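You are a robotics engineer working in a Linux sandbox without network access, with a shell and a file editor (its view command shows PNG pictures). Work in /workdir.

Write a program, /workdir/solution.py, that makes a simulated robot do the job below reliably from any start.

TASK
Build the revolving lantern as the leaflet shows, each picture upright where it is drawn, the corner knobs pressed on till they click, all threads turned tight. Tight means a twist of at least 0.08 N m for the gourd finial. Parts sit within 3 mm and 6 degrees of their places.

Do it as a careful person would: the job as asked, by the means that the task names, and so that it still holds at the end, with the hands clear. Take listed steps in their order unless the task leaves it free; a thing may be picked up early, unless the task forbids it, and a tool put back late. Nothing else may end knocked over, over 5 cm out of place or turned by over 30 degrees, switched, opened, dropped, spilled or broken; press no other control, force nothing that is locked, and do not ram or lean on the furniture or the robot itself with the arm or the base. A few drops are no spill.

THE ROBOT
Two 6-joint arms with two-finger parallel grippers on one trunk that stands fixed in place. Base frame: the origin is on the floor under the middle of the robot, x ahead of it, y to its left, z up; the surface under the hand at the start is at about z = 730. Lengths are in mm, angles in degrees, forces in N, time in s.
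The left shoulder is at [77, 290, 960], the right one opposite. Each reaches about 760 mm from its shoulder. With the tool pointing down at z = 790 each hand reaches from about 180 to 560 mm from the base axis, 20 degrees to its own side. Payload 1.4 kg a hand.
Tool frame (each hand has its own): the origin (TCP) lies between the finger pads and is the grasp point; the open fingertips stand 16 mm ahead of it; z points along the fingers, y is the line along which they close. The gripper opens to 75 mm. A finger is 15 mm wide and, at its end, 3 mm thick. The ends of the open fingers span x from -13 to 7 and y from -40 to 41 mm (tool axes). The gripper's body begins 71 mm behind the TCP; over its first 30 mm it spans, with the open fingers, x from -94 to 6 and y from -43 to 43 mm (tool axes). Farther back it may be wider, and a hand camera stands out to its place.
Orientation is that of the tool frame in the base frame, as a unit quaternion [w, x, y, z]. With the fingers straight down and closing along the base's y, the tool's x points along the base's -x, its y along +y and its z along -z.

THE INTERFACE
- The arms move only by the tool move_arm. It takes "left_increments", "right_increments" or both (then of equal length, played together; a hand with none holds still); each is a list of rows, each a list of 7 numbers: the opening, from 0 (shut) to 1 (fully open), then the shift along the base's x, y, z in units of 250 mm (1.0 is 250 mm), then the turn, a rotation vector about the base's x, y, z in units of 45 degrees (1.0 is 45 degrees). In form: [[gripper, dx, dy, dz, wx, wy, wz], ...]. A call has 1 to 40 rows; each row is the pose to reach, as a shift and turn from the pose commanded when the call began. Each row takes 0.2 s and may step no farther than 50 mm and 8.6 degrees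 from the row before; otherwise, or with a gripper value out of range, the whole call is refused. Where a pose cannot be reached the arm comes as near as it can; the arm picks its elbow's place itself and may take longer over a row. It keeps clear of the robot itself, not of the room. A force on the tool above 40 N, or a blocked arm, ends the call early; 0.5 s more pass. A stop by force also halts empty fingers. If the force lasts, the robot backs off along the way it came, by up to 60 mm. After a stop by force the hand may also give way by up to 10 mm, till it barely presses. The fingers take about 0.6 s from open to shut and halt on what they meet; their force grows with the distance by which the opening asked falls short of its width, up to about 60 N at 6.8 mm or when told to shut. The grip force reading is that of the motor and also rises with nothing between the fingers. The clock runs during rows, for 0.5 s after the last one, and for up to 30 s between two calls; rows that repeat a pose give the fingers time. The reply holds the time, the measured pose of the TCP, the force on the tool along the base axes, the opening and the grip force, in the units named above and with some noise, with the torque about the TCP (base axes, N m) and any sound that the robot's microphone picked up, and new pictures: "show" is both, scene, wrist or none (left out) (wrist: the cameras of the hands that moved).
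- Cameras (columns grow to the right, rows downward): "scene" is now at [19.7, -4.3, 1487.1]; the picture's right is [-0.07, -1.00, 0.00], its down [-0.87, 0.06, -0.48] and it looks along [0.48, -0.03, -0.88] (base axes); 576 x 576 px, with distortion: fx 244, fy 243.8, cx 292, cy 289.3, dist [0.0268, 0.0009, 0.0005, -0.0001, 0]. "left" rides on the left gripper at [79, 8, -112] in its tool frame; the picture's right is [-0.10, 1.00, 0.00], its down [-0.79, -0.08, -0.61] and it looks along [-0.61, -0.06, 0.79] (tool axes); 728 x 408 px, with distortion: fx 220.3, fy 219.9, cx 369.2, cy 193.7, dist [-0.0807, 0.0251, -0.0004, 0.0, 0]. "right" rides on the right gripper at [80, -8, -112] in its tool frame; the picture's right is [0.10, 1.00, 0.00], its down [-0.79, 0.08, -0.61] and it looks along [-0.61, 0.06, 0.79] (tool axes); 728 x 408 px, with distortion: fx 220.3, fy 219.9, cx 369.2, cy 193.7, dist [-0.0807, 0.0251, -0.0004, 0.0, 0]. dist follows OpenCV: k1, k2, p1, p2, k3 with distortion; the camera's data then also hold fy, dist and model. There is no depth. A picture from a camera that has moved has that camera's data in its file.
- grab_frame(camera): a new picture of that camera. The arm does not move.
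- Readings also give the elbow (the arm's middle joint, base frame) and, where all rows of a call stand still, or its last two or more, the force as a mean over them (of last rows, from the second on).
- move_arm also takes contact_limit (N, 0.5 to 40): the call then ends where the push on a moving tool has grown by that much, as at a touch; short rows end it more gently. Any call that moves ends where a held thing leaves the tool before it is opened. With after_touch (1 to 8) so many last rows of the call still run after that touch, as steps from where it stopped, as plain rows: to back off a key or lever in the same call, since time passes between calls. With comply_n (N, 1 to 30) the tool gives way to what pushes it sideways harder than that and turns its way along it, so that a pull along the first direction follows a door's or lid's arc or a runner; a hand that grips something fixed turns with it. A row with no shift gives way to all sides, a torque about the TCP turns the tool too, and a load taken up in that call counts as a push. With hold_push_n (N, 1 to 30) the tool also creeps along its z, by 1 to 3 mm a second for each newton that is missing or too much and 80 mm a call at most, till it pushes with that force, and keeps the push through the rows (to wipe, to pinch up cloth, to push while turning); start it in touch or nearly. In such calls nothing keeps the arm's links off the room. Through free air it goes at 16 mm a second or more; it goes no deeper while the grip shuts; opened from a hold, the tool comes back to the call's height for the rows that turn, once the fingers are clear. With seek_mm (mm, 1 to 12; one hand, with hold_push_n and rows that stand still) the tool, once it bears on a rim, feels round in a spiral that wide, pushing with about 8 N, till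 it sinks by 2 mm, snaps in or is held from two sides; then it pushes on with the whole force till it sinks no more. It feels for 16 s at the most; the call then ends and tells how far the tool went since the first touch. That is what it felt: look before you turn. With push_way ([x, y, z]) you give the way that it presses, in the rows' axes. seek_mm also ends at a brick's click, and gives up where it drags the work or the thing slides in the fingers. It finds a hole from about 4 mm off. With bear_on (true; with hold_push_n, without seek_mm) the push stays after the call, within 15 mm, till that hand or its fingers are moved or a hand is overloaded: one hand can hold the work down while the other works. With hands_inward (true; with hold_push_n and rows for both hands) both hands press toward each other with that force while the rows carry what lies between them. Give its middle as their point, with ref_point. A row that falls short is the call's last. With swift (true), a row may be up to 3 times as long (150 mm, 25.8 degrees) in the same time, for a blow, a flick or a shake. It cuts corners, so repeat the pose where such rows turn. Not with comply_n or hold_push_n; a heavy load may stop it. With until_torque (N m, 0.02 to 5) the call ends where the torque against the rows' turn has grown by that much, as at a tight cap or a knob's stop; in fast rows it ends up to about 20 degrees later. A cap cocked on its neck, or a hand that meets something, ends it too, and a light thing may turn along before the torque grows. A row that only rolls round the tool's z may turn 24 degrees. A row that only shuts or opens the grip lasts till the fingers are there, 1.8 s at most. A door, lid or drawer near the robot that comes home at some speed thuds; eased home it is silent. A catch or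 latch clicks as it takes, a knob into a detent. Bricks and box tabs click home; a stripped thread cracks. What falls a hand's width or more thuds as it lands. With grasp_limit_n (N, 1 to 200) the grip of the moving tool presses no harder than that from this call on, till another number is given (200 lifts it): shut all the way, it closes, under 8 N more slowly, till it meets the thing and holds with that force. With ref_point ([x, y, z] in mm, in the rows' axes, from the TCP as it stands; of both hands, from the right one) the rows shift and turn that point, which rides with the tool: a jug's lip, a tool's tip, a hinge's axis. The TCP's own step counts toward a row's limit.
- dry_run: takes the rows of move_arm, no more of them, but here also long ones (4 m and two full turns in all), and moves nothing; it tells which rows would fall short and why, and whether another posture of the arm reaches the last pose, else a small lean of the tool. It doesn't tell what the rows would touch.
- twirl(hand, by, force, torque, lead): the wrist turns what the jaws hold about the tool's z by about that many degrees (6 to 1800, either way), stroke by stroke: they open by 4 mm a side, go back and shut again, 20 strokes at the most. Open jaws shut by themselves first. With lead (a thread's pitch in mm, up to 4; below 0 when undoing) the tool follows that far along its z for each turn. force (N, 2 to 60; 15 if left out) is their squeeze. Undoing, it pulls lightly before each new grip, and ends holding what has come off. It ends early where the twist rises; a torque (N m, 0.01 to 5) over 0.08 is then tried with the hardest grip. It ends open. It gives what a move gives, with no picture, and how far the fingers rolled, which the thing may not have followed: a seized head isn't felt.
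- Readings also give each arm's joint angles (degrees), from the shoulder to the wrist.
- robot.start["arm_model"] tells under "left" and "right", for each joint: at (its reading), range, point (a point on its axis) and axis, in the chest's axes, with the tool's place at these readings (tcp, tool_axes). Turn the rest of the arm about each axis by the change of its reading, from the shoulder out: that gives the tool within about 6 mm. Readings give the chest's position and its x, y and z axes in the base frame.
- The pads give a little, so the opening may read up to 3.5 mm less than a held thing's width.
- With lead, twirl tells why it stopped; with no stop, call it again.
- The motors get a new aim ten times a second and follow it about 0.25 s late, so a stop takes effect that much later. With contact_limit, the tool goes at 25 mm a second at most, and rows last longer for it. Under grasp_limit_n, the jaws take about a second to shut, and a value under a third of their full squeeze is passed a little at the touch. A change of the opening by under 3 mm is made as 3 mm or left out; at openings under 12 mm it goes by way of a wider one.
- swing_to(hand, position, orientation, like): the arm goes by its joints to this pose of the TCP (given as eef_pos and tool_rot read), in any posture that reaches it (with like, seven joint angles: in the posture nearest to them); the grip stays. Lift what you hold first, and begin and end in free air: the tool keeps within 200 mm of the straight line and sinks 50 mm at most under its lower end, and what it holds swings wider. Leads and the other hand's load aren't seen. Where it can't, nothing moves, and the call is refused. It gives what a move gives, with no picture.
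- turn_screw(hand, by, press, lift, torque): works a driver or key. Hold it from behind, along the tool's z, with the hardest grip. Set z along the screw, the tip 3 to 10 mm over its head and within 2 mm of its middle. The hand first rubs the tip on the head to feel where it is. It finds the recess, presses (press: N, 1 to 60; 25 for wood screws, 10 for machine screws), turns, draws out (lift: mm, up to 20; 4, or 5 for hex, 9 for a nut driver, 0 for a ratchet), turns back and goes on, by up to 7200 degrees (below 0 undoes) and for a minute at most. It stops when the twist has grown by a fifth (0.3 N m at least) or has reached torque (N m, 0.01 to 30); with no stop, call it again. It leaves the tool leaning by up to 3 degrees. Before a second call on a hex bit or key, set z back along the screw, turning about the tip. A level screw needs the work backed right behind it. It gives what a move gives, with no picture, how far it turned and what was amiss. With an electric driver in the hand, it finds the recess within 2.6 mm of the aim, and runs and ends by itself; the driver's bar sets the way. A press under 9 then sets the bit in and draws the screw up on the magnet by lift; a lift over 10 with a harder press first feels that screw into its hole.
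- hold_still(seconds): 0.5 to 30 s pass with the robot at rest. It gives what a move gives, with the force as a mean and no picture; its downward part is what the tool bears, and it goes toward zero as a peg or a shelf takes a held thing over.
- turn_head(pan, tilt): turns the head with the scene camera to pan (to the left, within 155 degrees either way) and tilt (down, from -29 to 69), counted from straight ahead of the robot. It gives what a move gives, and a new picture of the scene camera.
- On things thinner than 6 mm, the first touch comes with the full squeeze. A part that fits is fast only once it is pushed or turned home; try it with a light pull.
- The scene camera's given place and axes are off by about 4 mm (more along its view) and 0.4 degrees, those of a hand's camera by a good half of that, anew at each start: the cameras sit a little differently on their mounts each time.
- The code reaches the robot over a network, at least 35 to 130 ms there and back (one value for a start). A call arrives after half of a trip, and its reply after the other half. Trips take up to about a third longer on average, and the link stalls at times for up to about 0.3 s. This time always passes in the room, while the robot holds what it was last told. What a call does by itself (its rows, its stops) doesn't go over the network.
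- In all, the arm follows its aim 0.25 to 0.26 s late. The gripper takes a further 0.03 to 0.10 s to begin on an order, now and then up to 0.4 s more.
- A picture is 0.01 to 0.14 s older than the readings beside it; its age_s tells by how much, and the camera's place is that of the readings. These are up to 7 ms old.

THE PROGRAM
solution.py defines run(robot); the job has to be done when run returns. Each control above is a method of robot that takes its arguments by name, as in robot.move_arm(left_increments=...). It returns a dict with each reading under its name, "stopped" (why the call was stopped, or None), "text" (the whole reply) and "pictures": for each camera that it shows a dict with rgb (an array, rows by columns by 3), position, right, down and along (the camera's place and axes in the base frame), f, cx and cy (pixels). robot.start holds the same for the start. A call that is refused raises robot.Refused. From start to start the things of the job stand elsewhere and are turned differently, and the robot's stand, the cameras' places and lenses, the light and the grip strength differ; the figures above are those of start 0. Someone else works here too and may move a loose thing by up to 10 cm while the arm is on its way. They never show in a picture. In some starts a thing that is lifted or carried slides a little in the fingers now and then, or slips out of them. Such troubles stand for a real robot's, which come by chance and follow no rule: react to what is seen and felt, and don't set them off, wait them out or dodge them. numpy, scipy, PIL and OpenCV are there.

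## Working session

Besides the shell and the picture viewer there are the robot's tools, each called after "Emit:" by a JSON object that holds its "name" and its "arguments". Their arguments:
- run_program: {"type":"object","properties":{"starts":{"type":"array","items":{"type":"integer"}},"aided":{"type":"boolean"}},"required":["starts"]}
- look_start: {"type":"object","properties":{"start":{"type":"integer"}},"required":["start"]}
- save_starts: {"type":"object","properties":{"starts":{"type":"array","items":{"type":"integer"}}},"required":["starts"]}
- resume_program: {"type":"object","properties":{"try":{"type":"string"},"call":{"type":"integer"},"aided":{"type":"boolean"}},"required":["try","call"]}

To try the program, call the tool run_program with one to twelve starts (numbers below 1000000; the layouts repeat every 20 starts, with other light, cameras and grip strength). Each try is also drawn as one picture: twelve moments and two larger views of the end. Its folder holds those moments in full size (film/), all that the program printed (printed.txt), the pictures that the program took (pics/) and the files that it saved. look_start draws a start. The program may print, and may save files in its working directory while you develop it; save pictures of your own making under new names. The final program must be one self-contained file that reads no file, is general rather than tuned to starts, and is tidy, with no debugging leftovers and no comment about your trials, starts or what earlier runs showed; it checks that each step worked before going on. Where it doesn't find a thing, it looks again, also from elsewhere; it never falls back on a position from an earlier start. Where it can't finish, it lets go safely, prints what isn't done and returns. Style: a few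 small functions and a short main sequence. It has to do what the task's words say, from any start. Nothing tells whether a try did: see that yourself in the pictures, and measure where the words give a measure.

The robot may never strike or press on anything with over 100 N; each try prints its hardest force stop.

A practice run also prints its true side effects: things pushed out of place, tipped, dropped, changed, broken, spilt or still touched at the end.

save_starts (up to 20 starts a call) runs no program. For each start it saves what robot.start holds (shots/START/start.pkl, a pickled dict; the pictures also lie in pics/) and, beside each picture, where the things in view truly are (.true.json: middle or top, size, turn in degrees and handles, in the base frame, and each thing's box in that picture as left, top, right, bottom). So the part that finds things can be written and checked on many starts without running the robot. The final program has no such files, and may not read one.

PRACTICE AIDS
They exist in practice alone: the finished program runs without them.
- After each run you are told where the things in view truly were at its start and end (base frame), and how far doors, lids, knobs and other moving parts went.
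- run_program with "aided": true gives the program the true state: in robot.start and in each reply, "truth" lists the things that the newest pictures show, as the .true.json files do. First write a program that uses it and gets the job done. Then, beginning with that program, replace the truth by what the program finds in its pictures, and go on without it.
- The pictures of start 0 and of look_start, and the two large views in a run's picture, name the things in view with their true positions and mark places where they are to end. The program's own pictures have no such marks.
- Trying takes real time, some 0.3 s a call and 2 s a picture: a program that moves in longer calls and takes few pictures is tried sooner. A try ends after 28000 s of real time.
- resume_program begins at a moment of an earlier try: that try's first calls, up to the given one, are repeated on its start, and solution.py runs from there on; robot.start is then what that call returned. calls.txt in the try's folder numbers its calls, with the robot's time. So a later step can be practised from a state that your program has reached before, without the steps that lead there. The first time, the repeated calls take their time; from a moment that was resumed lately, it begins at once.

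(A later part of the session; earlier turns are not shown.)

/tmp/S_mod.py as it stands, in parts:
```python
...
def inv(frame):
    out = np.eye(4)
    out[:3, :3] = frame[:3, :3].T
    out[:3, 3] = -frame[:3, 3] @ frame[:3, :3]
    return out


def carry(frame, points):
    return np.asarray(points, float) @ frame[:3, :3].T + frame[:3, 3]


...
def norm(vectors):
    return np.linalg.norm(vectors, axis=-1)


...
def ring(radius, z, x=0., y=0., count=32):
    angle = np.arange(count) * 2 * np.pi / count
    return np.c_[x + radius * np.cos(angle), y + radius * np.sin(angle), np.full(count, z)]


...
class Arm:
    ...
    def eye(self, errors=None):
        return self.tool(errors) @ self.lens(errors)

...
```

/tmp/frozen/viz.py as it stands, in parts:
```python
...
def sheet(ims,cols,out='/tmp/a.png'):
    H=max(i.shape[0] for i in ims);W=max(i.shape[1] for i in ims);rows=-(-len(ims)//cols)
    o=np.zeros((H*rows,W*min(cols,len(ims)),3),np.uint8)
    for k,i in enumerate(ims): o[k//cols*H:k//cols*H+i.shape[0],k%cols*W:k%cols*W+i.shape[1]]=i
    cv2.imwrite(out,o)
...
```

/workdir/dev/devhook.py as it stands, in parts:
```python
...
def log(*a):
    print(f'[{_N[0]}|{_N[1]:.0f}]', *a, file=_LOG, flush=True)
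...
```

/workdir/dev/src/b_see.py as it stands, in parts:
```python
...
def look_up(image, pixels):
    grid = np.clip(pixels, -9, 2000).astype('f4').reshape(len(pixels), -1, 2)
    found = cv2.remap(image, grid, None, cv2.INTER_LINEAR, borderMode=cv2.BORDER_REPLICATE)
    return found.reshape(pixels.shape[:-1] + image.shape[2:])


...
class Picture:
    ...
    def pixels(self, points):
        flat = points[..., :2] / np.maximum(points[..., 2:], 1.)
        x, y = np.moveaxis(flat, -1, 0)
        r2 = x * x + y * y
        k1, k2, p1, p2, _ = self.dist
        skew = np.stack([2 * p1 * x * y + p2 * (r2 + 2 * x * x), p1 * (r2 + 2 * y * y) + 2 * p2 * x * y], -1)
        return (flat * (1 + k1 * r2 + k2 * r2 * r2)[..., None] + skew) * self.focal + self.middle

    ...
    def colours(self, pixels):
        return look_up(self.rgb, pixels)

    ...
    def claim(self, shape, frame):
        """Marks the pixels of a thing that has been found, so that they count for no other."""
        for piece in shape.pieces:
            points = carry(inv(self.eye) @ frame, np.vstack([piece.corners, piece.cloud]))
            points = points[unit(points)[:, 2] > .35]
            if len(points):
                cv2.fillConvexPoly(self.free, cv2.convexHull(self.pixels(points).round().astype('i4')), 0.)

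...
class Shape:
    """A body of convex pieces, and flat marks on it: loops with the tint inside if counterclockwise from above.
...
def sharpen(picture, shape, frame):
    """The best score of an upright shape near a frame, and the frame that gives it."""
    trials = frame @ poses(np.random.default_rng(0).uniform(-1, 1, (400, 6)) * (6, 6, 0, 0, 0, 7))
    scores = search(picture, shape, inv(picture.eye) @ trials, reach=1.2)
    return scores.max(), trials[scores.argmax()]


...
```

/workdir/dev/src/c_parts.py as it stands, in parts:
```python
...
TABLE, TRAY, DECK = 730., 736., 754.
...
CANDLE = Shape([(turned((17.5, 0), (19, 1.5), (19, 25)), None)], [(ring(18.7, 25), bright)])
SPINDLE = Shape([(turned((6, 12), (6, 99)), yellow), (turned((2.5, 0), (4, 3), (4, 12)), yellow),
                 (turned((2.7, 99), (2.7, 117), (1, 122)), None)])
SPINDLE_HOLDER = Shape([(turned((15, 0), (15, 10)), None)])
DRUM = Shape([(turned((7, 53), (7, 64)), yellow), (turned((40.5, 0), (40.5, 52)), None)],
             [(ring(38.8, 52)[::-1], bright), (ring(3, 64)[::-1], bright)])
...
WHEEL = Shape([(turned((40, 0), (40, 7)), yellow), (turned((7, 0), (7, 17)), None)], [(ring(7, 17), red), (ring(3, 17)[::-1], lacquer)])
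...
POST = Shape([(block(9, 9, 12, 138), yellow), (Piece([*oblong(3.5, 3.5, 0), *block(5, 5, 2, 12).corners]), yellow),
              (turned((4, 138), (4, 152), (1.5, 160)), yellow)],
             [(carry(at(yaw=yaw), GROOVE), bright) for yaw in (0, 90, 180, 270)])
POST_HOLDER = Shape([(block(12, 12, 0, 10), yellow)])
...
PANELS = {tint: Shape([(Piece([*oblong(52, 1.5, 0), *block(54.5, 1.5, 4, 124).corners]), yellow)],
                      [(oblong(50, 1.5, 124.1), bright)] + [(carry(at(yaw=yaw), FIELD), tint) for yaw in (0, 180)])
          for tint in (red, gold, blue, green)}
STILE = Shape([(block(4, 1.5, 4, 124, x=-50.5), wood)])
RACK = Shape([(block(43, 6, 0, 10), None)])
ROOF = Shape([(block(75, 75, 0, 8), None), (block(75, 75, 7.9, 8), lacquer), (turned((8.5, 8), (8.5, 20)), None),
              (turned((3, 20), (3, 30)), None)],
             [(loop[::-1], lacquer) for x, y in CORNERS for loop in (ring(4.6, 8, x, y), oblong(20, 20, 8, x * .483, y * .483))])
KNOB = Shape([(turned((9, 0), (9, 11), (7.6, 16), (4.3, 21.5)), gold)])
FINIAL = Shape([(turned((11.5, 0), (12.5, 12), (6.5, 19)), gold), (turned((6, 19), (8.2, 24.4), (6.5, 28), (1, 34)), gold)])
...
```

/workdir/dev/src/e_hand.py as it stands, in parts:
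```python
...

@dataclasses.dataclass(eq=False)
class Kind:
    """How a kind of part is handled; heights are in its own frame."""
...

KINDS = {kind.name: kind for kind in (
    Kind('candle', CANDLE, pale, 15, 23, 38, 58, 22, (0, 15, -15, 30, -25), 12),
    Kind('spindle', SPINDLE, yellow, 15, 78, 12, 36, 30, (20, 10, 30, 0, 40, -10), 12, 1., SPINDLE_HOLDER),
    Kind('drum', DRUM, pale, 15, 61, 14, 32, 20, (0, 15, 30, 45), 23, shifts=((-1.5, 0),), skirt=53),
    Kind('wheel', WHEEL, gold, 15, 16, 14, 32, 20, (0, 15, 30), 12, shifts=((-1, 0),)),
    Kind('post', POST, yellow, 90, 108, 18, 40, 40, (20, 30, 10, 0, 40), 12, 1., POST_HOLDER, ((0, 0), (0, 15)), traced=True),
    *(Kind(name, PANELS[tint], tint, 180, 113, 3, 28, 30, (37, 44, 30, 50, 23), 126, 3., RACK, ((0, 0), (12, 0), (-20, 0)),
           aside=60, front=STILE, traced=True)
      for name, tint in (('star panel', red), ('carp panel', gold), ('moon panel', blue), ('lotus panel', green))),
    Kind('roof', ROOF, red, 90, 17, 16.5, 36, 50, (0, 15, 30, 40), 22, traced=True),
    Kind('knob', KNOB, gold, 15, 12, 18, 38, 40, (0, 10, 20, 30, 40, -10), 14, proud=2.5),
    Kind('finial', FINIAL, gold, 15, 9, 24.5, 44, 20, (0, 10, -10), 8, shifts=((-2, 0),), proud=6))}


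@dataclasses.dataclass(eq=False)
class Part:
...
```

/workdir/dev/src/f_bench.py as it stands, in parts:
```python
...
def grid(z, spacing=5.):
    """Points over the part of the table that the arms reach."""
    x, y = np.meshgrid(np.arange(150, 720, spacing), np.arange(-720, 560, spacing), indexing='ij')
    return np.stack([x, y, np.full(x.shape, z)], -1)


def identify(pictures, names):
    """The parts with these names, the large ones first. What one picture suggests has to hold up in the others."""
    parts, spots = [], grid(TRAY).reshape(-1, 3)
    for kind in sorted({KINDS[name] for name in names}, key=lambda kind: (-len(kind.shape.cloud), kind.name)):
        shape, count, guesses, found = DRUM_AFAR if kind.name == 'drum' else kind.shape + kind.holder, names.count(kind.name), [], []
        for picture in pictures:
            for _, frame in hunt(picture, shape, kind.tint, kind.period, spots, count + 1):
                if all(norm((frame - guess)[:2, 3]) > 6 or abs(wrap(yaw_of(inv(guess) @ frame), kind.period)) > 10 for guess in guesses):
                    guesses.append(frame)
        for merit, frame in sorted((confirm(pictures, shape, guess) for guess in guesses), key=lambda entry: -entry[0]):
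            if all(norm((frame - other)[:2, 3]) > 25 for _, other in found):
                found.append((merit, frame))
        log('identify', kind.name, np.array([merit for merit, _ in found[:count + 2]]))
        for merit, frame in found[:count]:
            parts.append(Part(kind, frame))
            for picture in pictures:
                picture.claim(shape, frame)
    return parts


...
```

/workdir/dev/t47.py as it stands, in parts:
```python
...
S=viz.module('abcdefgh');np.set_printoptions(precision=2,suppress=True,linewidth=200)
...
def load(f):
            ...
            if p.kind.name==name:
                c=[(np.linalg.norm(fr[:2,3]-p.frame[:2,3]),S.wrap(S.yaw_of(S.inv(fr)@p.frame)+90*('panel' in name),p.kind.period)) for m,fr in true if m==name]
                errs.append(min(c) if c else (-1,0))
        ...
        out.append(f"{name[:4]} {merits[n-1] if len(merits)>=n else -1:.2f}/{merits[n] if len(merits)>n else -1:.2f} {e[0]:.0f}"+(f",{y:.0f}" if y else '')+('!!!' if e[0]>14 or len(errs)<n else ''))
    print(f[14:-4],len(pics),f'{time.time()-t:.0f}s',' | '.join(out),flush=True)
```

View /tmp/a.png

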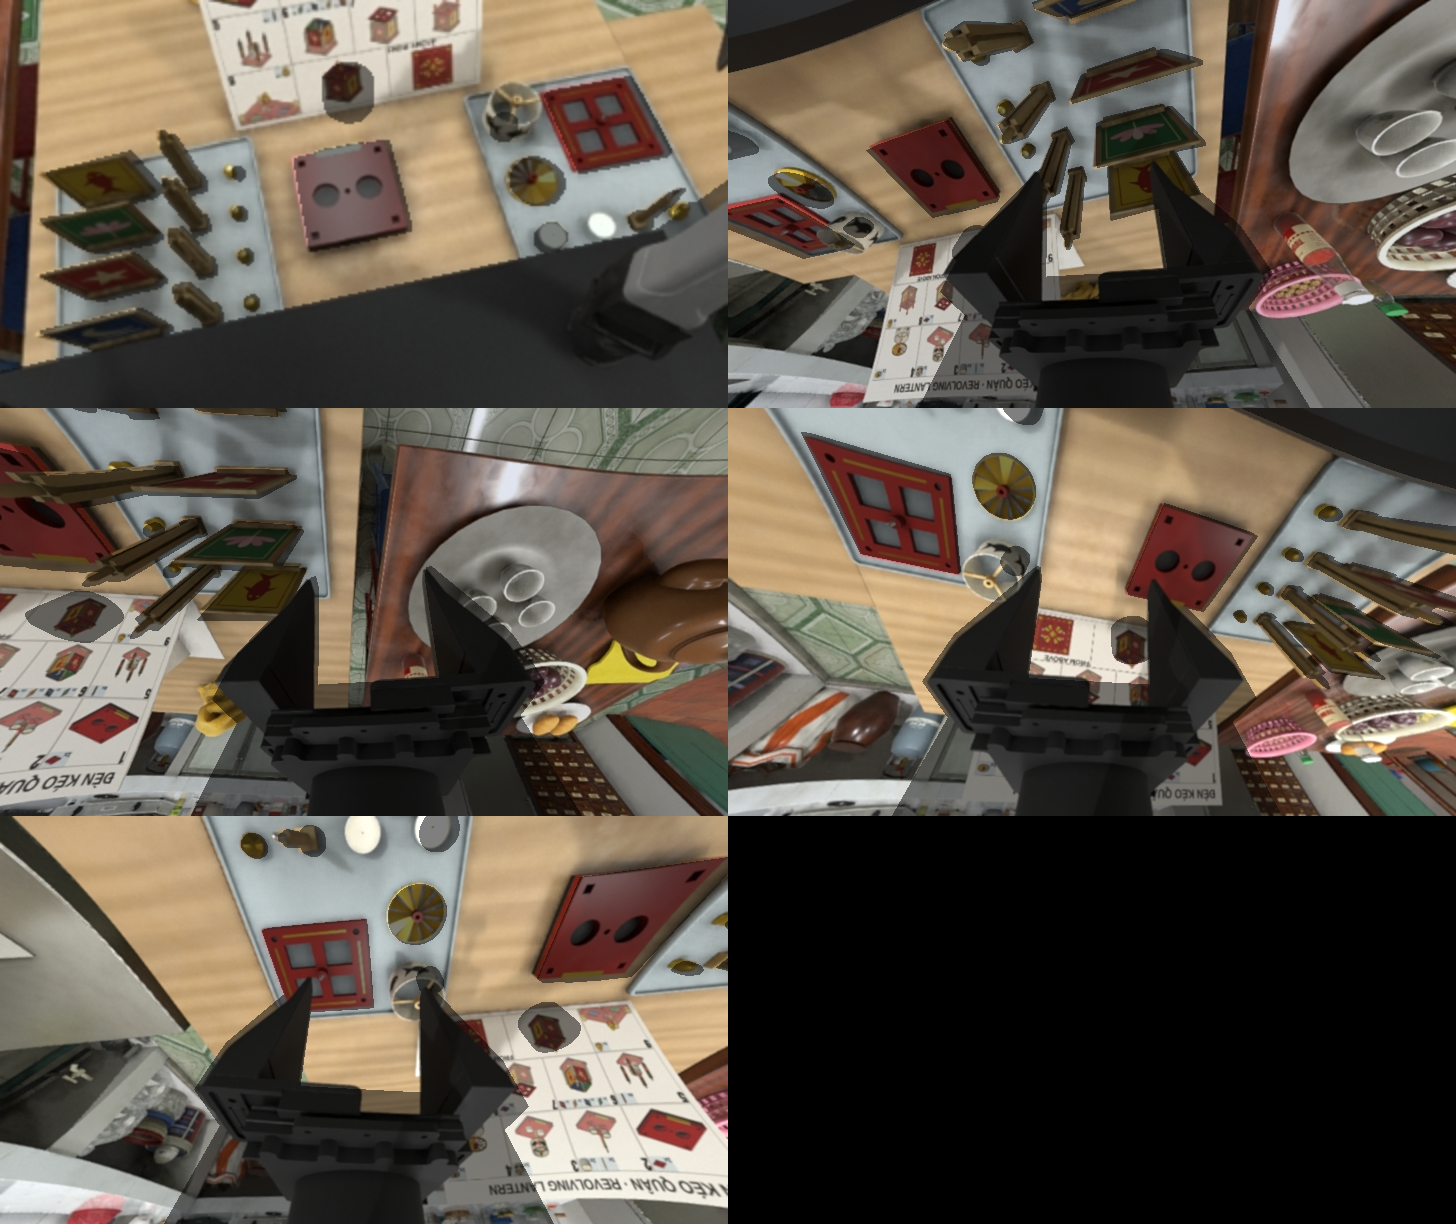

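```bash
cd /workdir/dev; cat > t50.py <<'E'
from t47 import *
def trays(picture):
    points=S.grid(S.TRAY);pixels=picture.pixels(S.carry(S.inv(picture.eye),points))
    rgb=cv2.blur(picture.colours(pixels),(3,3))+10
    hue=np.diff(np.log(rgb));lit=(rgb.sum(-1)>.55*np.median(rgb.sum(-1)))&(S.look_up(picture.free,pixels)>.5)
    blue=hue.sum(-1)
    ref=np.median(hue[lit&(blue>np.percentile(blue[lit],85))],0)
    like=lit&(S.norm(hue-ref)<.045)
    return rgb,like,ref
ims=[];done=set()
for f in sorted(glob.glob('/workdir/runs/03[056]_start*/survey*[0-9].pkl'))[::-1]:
    pics,names,site,true,lantern,s0=load(f)
    if (s0,len(names)>15) in done or len(done)>17: continue
    done.add((s0,len(names)>15));p=pics[0];p.claim(lantern,site);p.claim(S.STAND,np.eye(4))
    rgb,like,ref=trays(p);im=rgb.clip(0,255).astype('u1');im[like]=(0,80,255);ims.append(cv2.resize(np.ascontiguousarray(im[::-1,::-1,::-1]),None,fx=2,fy=2))
    fr=[fr for n,fr in true if n=='drum']
    if fr:
        T=S.turned;A=S.Shape([(T((40.5,0),(40.5,52)),S.dark)]);B=S.Shape([(T((40.5,0),(40.5,52)),None)],[(S.ring(37,52),S.dark)]);C=S.Shape([(T((7,53),(7,64)),S.yellow)]);D=S.Shape([(T((7,53),(7,64)),S.bright)])
        print(s0,ref,[np.array([S.sharpen(p,sh,fr[0])[0] for p in (pics[0],pics[-2],pics[-1])]) for sh in (A,B,C,D,S.DRUM_AFAR)])
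viz.sheet(ims,3)
E
python3 t50.py
```

```text
9 [ 0.05 -0.02] [array([0.15, 0.05, 0.11]), array([0.12, 0.03, 0.17]), array([0.31, 0.04, 0.01]), array([0.16, 0.03, 0.01]), array([0.1 , 0.03, 0.09])]
7 [ 0.04 -0.03] [array([0.19, 0.11, 0.15]), array([0.19, 0.12, 0.37]), array([0.3 , 0.  , 0.35]), array([0.16, 0.02, 0.09]), array([0.17, 0.08, 0.2 ])]
6 [ 0.05 -0.01] [array([0.25, 0.06, 0.13]), array([0.24, 0.21, 0.31]), array([0.27, 0.31, 0.31]), array([0.25, 0.12, 0.19]), array([0.16, 0.08, 0.16])]
5 [ 0.03 -0.03] [array([0.13, 0.11, 0.12]), array([0.21, 0.15, 0.17]), array([0.33, 0.03, 0.03]), array([0.01, 0.02, 0.02]), array([0.16, 0.11, 0.12])]
4 [ 0.05 -0.03] [array([0.24, 0.09, 0.09]), array([0.18, 0.26, 0.32]), array([0.23, 0.31, 0.3 ]), array([0.19, 0.04, 0.13]), array([0.13, 0.11, 0.16])]
3 [ 0.04 -0.03] [array([0.16, 0.1 , 0.14]), array([0.22, 0.12, 0.13]), array([0.33, 0.03, 0.05]), array([0.16, 0.02, 0.01]), array([0.17, 0.08, 0.09])]
2 [ 0.05 -0.02] [array([0.11, 0.07, 0.12]), array([0.27, 0.14, 0.23]), array([0.36, 0.01, 0.27]), array([0.19, 0.01, 0.27]), array([0.13, 0.07, 0.12])]
17 [ 0.04 -0.01] [array([0.11, 0.12, 0.14]), array([0.12, 0.36, 0.23]), array([0.22, 0.37, 0.33]), array([0.15, 0.16, 0.14]), array([0.08, 0.18, 0.14])]
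11 [ 0.05 -0.02] [array([0.15, 0.11, 0.13]), array([0.27, 0.15, 0.19]), array([0.32, 0.01, 0.04]), array([0.16, 0.03, 0.01]), array([0.17, 0.09, 0.12])]
0 [ 0.05 -0.03] [array([0.16, 0.12, 0.18]), array([0.37, 0.25, 0.18]), array([0.32, 0.05, 0.03]), array([0.29, 0.  , 0.01]), array([0.21, 0.13, 0.14])]
13 [ 0.04 -0.02] [array([0.17, 0.09, 0.13]), array([0.27, 0.2 , 0.14]), array([0.35, 0.39, 0.  ]), array([0.07, 0.23, 0.01]), array([0.2 , 0.1 , 0.09])]
1 [ 0.05 -0.01] [array([0.17, 0.11, 0.14]), array([0.34, 0.2 , 0.15]), array([0.34, 0.09, 0.02]), array([ 0.13,  0.01, -0.01]), array([0.22, 0.13, 0.14])]
```

View /tmp/a.png

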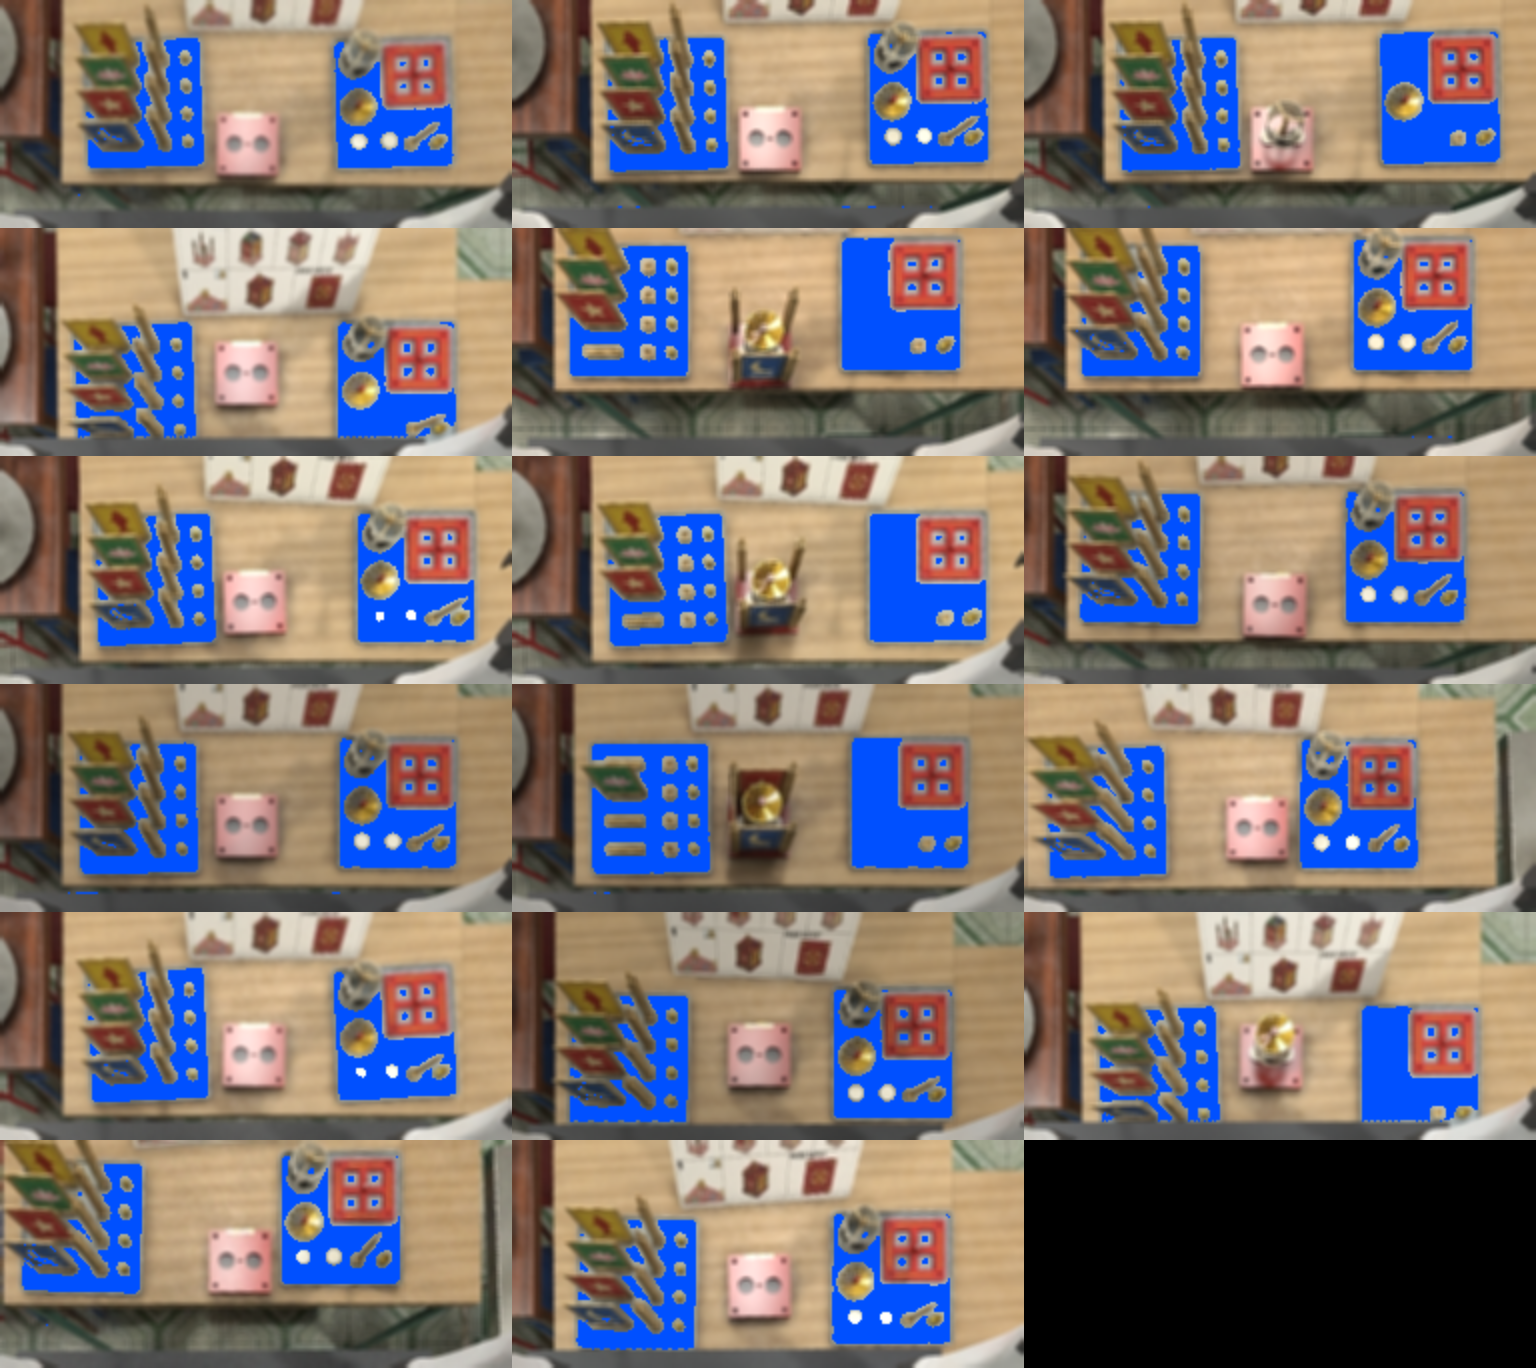

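```bash
cd /workdir/dev; python3 - <<'E'
p='/workdir/dev/src/f_bench.py';s=open(p).read()
s=s.replace('''def identify(pictures, names):''','''def tray_spots(picture):
    """Places on the trays, which are the bluest wide things on the table, and at their rims."""
    points = grid(TRAY)
    pixels = picture.pixels(carry(inv(picture.eye), points))
    rgb = cv2.blur(picture.colours(pixels), (3, 3)) + 10
    hues, lit = np.diff(np.log(rgb)), (rgb.sum(-1) > .55 * np.median(rgb.sum(-1))) & (look_up(picture.free, pixels) > .5)
    bluest = lit & (hues.sum(-1) > np.percentile(hues.sum(-1)[lit], 85))
    tray = cv2.medianBlur((lit & (norm(hues - np.median(hues[bluest], 0)) < .045)).astype('u1'), 3)
    return points[5 * cv2.distanceTransform(1 - tray, cv2.DIST_L2, 5) < 55]


def identify(pictures, names):''')
s=s.replace("parts, spots = [], grid(TRAY).reshape(-1, 3)","parts, spots = [], tray_spots(pictures[0])")
s=s.replace("for kind in sorted({KINDS[name] for name in names}, key=lambda kind: (-len(kind.shape.cloud), kind.name)):","for kind in (kind for kind in KINDS.values() if kind.name in names):")
s=s.replace("DRUM_AFAR if kind.name == 'drum' else kind.shape + kind.holder,","DRUM_AFAR if kind.name == 'drum' and AFAR else kind.shape + kind.holder,").replace("count + 1):","count + 2):")
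s=s.replace("def tray_spots","import os; AFAR = os.environ.get('AFAR')\ndef tray_spots")
open(p,'w').write(s)
p='/workdir/dev/src/e_hand.py';s=open(p).read()
a=s.index("KINDS = {");b=s.index("@dataclasses.dataclass(eq=False)\nclass Part")
s=s[:a]+'''KINDS = {kind.name: kind for kind in (
    Kind('roof', ROOF, red, 90, 17, 16.5, 36, 50, (0, 15, 30, 40), 22, traced=True),
    *(Kind(name, PANELS[tint], tint, 180, 113, 3, 28, 30, (37, 44, 30, 50, 23), 126, 3., RACK, ((0, 0), (12, 0), (-20, 0)),
           aside=60, front=STILE, traced=True)
      for name, tint in (('moon panel', blue), ('star panel', red), ('lotus panel', green), ('carp panel', gold))),
    Kind('post', POST, yellow, 90, 108, 18, 40, 40, (20, 30, 10, 0, 40), 12, 1., POST_HOLDER, ((0, 0), (0, 15)), traced=True),
    Kind('wheel', WHEEL, gold, 15, 16, 14, 32, 20, (0, 15, 30), 12, shifts=((-1, 0),)),
    Kind('drum', DRUM, pale, 15, 61, 14, 32, 20, (0, 15, 30, 45), 23, shifts=((-1.5, 0),), skirt=53),
    Kind('spindle', SPINDLE, yellow, 15, 78, 12, 36, 30, (20, 10, 30, 0, 40, -10), 12, 1., SPINDLE_HOLDER),
    Kind('candle', CANDLE, pale, 15, 23, 38, 58, 22, (0, 15, -15, 30, -25), 12),
    Kind('finial', FINIAL, gold, 15, 9, 24.5, 44, 20, (0, 10, -10), 8, shifts=((-2, 0),), proud=6),
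    Kind('knob', KNOB, gold, 15, 12, 18, 38, 40, (0, 10, 20, 30, 40, -10), 14, proud=2.5))}


'''+s[b:]
open(p,'w').write(s)
E
sed -i "s/+90\*('panel' in name)//; s/f\[14:-4\]/f[8:-4]/" t47.py
F="$(for s in 0 6 9 17 13 5; do ls ../runs/03[056]_start$s/survey*[0-9].pkl | awk '{print length($0), $0}' | sort -k1,1n -k2,2r | head -1 | cut -d' ' -f2; done)"
AFAR=1 python3 t47.py $F;  python3 t47.py $F | grep -o "drum[^|]*"; cat /tmp/frozen/out.txt
```

```text
036_start0/survey64 5 14s roof 0.84/0.16 3,0 | moon 0.81/0.48 6,0 | star 0.88/0.34 1,2 | lotu 0.93/0.16 1,1 | carp 0.67/0.19 4,1 | post 0.86/0.34 4,8 | whee 1.11/-0.03 3 | drum 0.16/0.11 4 | spin 1.12/0.47 3 | cand 1.14/0.49 3 | fini 0.70/0.52 4 | knob 1.03/0.08 3
036_start6/survey63 5 16s roof 0.55/0.06 2,0 | moon 0.15/0.13 45,9!!! | star 0.71/0.33 6,1 | lotu 0.68/0.29 6,3 | carp 0.62/0.21 5,2 | post 0.53/0.12 7,9 | whee 0.94/-0.04 1 | drum 0.14/0.11 1 | spin 0.67/0.48 3 | cand 0.42/0.28 1 | fini 0.40/0.32 3 | knob 0.35/0.15 10
036_start9/survey93 5 16s roof 0.52/0.11 6,0 | moon 0.51/0.10 4,4 | star 0.90/0.30 8,3 | lotu 0.61/0.11 7,4 | carp 0.34/0.19 12,2 | post 0.59/0.33 4,13 | whee 0.61/-0.13 5 | drum 0.30/0.24 132!!! | spin 1.43/0.55 5 | cand 0.85/0.37 5 | fini 0.86/0.19 3 | knob 0.33/0.05 15!!!
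036_start17/survey65 5 17s roof 0.54/0.17 4,0 | moon 0.45/0.22 3,1 | star 1.02/0.17 3,0 | lotu 0.85/0.21 4,1 | carp 0.51/0.17 7,1 | post 0.50/0.36 6,18 | whee 1.01/-0.11 3 | drum 0.23/0.16 141!!! | spin 1.32/0.41 3 | cand 0.89/0.61 2 | fini 0.84/0.44 2 | knob 0.84/0.24 4
035_start13/survey80 5 14s roof 0.45/0.09 3,0 | moon 0.53/0.05 3,1 | star 0.91/0.30 4,2 | lotu 0.50/0.19 8,2 | carp 0.19/0.15 70,3!!! | post 0.34/0.18 636,45!!! | whee 0.97/-0.06 4 | drum 0.16/0.15 135!!! | spin 0.38/0.34 574!!! | cand 1.12/0.53 3 | fini 1.13/0.22 4 | knob 0.33/0.04 7
035_start5/survey66 5 15s roof 0.53/0.05 6,1 | moon 0.45/0.21 7,1 | star 0.56/0.14 14,3!!! | lotu 0.33/0.16 2,2 | carp 0.22/0.18 171,29!!! | post 0.26/0.23 7,22 | whee 0.35/-0.02 4 | drum 0.27/0.14 25!!! | spin 1.49/0.49 5 | cand 0.97/0.49 4 | fini 0.70/0.46 1 | knob 0.49/0.27 8
drum 0.31/0.29 65!!! 
drum 0.33/0.19 2 
drum 0.28/0.24 76!!! 
drum 0.41/0.27 3 
drum 0.29/0.15 795!!! 
drum 0.24/0.23 765!!! 

cpu 162.8480498790741 sim 1241.6000000000001

cpu 166.66228890419006 sim 1264.6000000000001

cpu 153.185786485672 sim 1220.4
```

```bash
cd /workdir/dev; cat > t51.py <<'E'
import pickle,numpy as np
np.set_printoptions(precision=2,suppress=True,linewidth=220)
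C=[];names=[]
for s in (0,5,4):
    cand,cases=pickle.load(open(f'/tmp/look{s}.pkl','rb'));C+=[r for _,_,r in cases];names+=[f'{s}{n[:4]}' for n,_,_ in cases]
C=np.array(C);print(C.shape);best=C.min(1);print(dict(zip(names,best.round(2))) and ' '.join(f'{n}:{b:.2f}' for n,b in zip(names,best)))
L=np.log(np.minimum(C,3)+.15);chosen=[]
def cost(ch):
    M=np.sort(np.c_[L[:,ch],np.full((len(L),2),np.log(3.15))],1);return M[:,0].mean()+.3*M[:,1].mean()
for k in range(12):
    j=min(range(len(cand)),key=lambda j:cost(chosen+[j]) if j not in chosen else 99);chosen.append(j)
    for _ in range(2):
        for i in range(len(chosen)):
            rest=chosen[:i]+chosen[i+1:];chosen[i]=min(range(len(cand)),key=lambda j:cost(rest+[j]) if j not in rest else 99)
    if k in (5,7,9,11): print(k+1,round(cost(chosen),3),[cand[j] for j in chosen],'\n',C[:,chosen].min(1).reshape(3,-1))
E
python3 t51.py
```

```text
(57, 384)
0cand:0.38 0cand:0.15 0spin:0.12 0drum:0.10 0whee:0.15 0post:0.11 0post:0.10 0post:0.15 0post:0.13 0moon:0.06 0carp:0.03 0star:0.06 0lotu:0.06 0roof:0.03 0knob:0.14 0knob:0.34 0knob:0.05 0knob:0.21 0fini:0.10 5cand:0.64 5cand:0.29 5spin:0.10 5drum:0.08 5whee:0.11 5post:0.10 5post:0.09 5post:0.15 5post:0.08 5moon:0.06 5carp:0.03 5star:0.07 5lotu:0.06 5roof:0.02 5knob:0.26 5knob:0.13 5knob:0.05 5knob:0.17 5fini:0.04 4cand:0.64 4cand:0.67 4spin:0.19 4drum:0.18 4whee:0.21 4post:0.11 4post:0.09 4post:0.15 4post:0.16 4moon:0.06 4carp:0.03 4star:0.06 4lotu:0.08 4roof:0.01 4knob:0.06 4knob:0.13 4knob:0.05 4knob:0.21 4fini:0.09
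6 -1.455 [(90, 240, 215, 45, 35), (-40, 240, 215, 5, 35), (30, 190, 165, 5, 35), (90, 145, 120, 45, 15), (30, 240, 120, 5, 35), (-40, 240, 120, 5, 15)] 
 [[0.6  0.24 0.12 0.1  0.22 0.11 0.16 0.21 0.18 0.06 0.03 0.06 0.06 0.03 0.35 0.37 0.12 0.28 0.1 ]
 [0.64 0.29 0.1  0.1  0.22 0.11 0.17 0.16 0.15 0.06 0.03 0.07 0.06 0.05 0.32 0.14 0.11 0.19 0.1 ]
 [0.64 0.69 0.25 0.24 0.23 0.11 0.17 0.21 0.18 0.06 0.03 0.07 0.1  0.03 0.23 0.14 0.11 0.29 0.09]]
8 -1.522 [(90, 240, 215, 45, 35), (-40, 240, 215, 5, 35), (30, 190, 165, 5, 35), (90, 145, 120, 45, 15), (30, 240, 120, 5, 35), (90, 240, 120, 45, 35), (90, 145, 165, 45, 35), (-40, 190, 165, 5, 35)] 
 [[0.38 0.24 0.12 0.1  0.15 0.11 0.17 0.17 0.18 0.06 0.03 0.06 0.06 0.03 0.35 0.37 0.08 0.28 0.1 ]
 [0.64 0.29 0.1  0.1  0.14 0.11 0.16 0.16 0.11 0.06 0.03 0.07 0.06 0.02 0.26 0.14 0.09 0.19 0.1 ]
 [0.64 0.69 0.25 0.24 0.23 0.11 0.16 0.17 0.18 0.06 0.03 0.07 0.08 0.03 0.23 0.14 0.09 0.29 0.12]]
10 -1.565 [(90, 240, 215, 45, 35), (-40, 240, 215, 5, 35), (30, 190, 165, 5, 35), (90, 145, 120, 45, 15), (30, 240, 120, 5, 35), (90, 240, 120, 45, 35), (90, 145, 165, 45, 35), (-40, 190, 165, 5, 35), (30, 190, 120, 5, 15), (90, 190, 120, 45, 35)] 
 [[0.38 0.24 0.12 0.1  0.15 0.11 0.1  0.17 0.18 0.06 0.03 0.06 0.06 0.03 0.35 0.34 0.08 0.21 0.1 ]
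 [0.64 0.29 0.1  0.08 0.14 0.11 0.09 0.16 0.11 0.06 0.03 0.07 0.06 0.02 0.26 0.13 0.09 0.19 0.1 ]
 [0.64 0.69 0.25 0.24 0.23 0.11 0.09 0.17 0.18 0.06 0.03 0.07 0.08 0.03 0.23 0.13 0.09 0.21 0.12]]
12 -1.59 [(90, 240, 215, 45, 35), (-40, 240, 215, 5, 35), (30, 190, 165, 5, 35), (90, 145, 120, 45, 15), (30, 240, 120, 5, 35), (90, 240, 120, 45, 35), (90, 145, 165, 45, 35), (-40, 190, 165, 5, 35), (30, 190, 120, 5, 15), (90, 190, 120, 45, 35), (-40, 190, 165, 5, 15), (30, 240, 215, 5, 35)] 
 [[0.38 0.24 0.12 0.1  0.15 0.11 0.1  0.17 0.18 0.06 0.03 0.06 0.06 0.03 0.14 0.34 0.08 0.21 0.1 ]
 [0.64 0.29 0.1  0.08 0.14 0.11 0.09 0.16 0.11 0.06 0.03 0.07 0.06 0.02 0.26 0.13 0.09 0.19 0.1 ]
 [0.64 0.69 0.19 0.22 0.23 0.11 0.09 0.17 0.18 0.06 0.03 0.07 0.08 0.03 0.22 0.13 0.09 0.21 0.11]]
```

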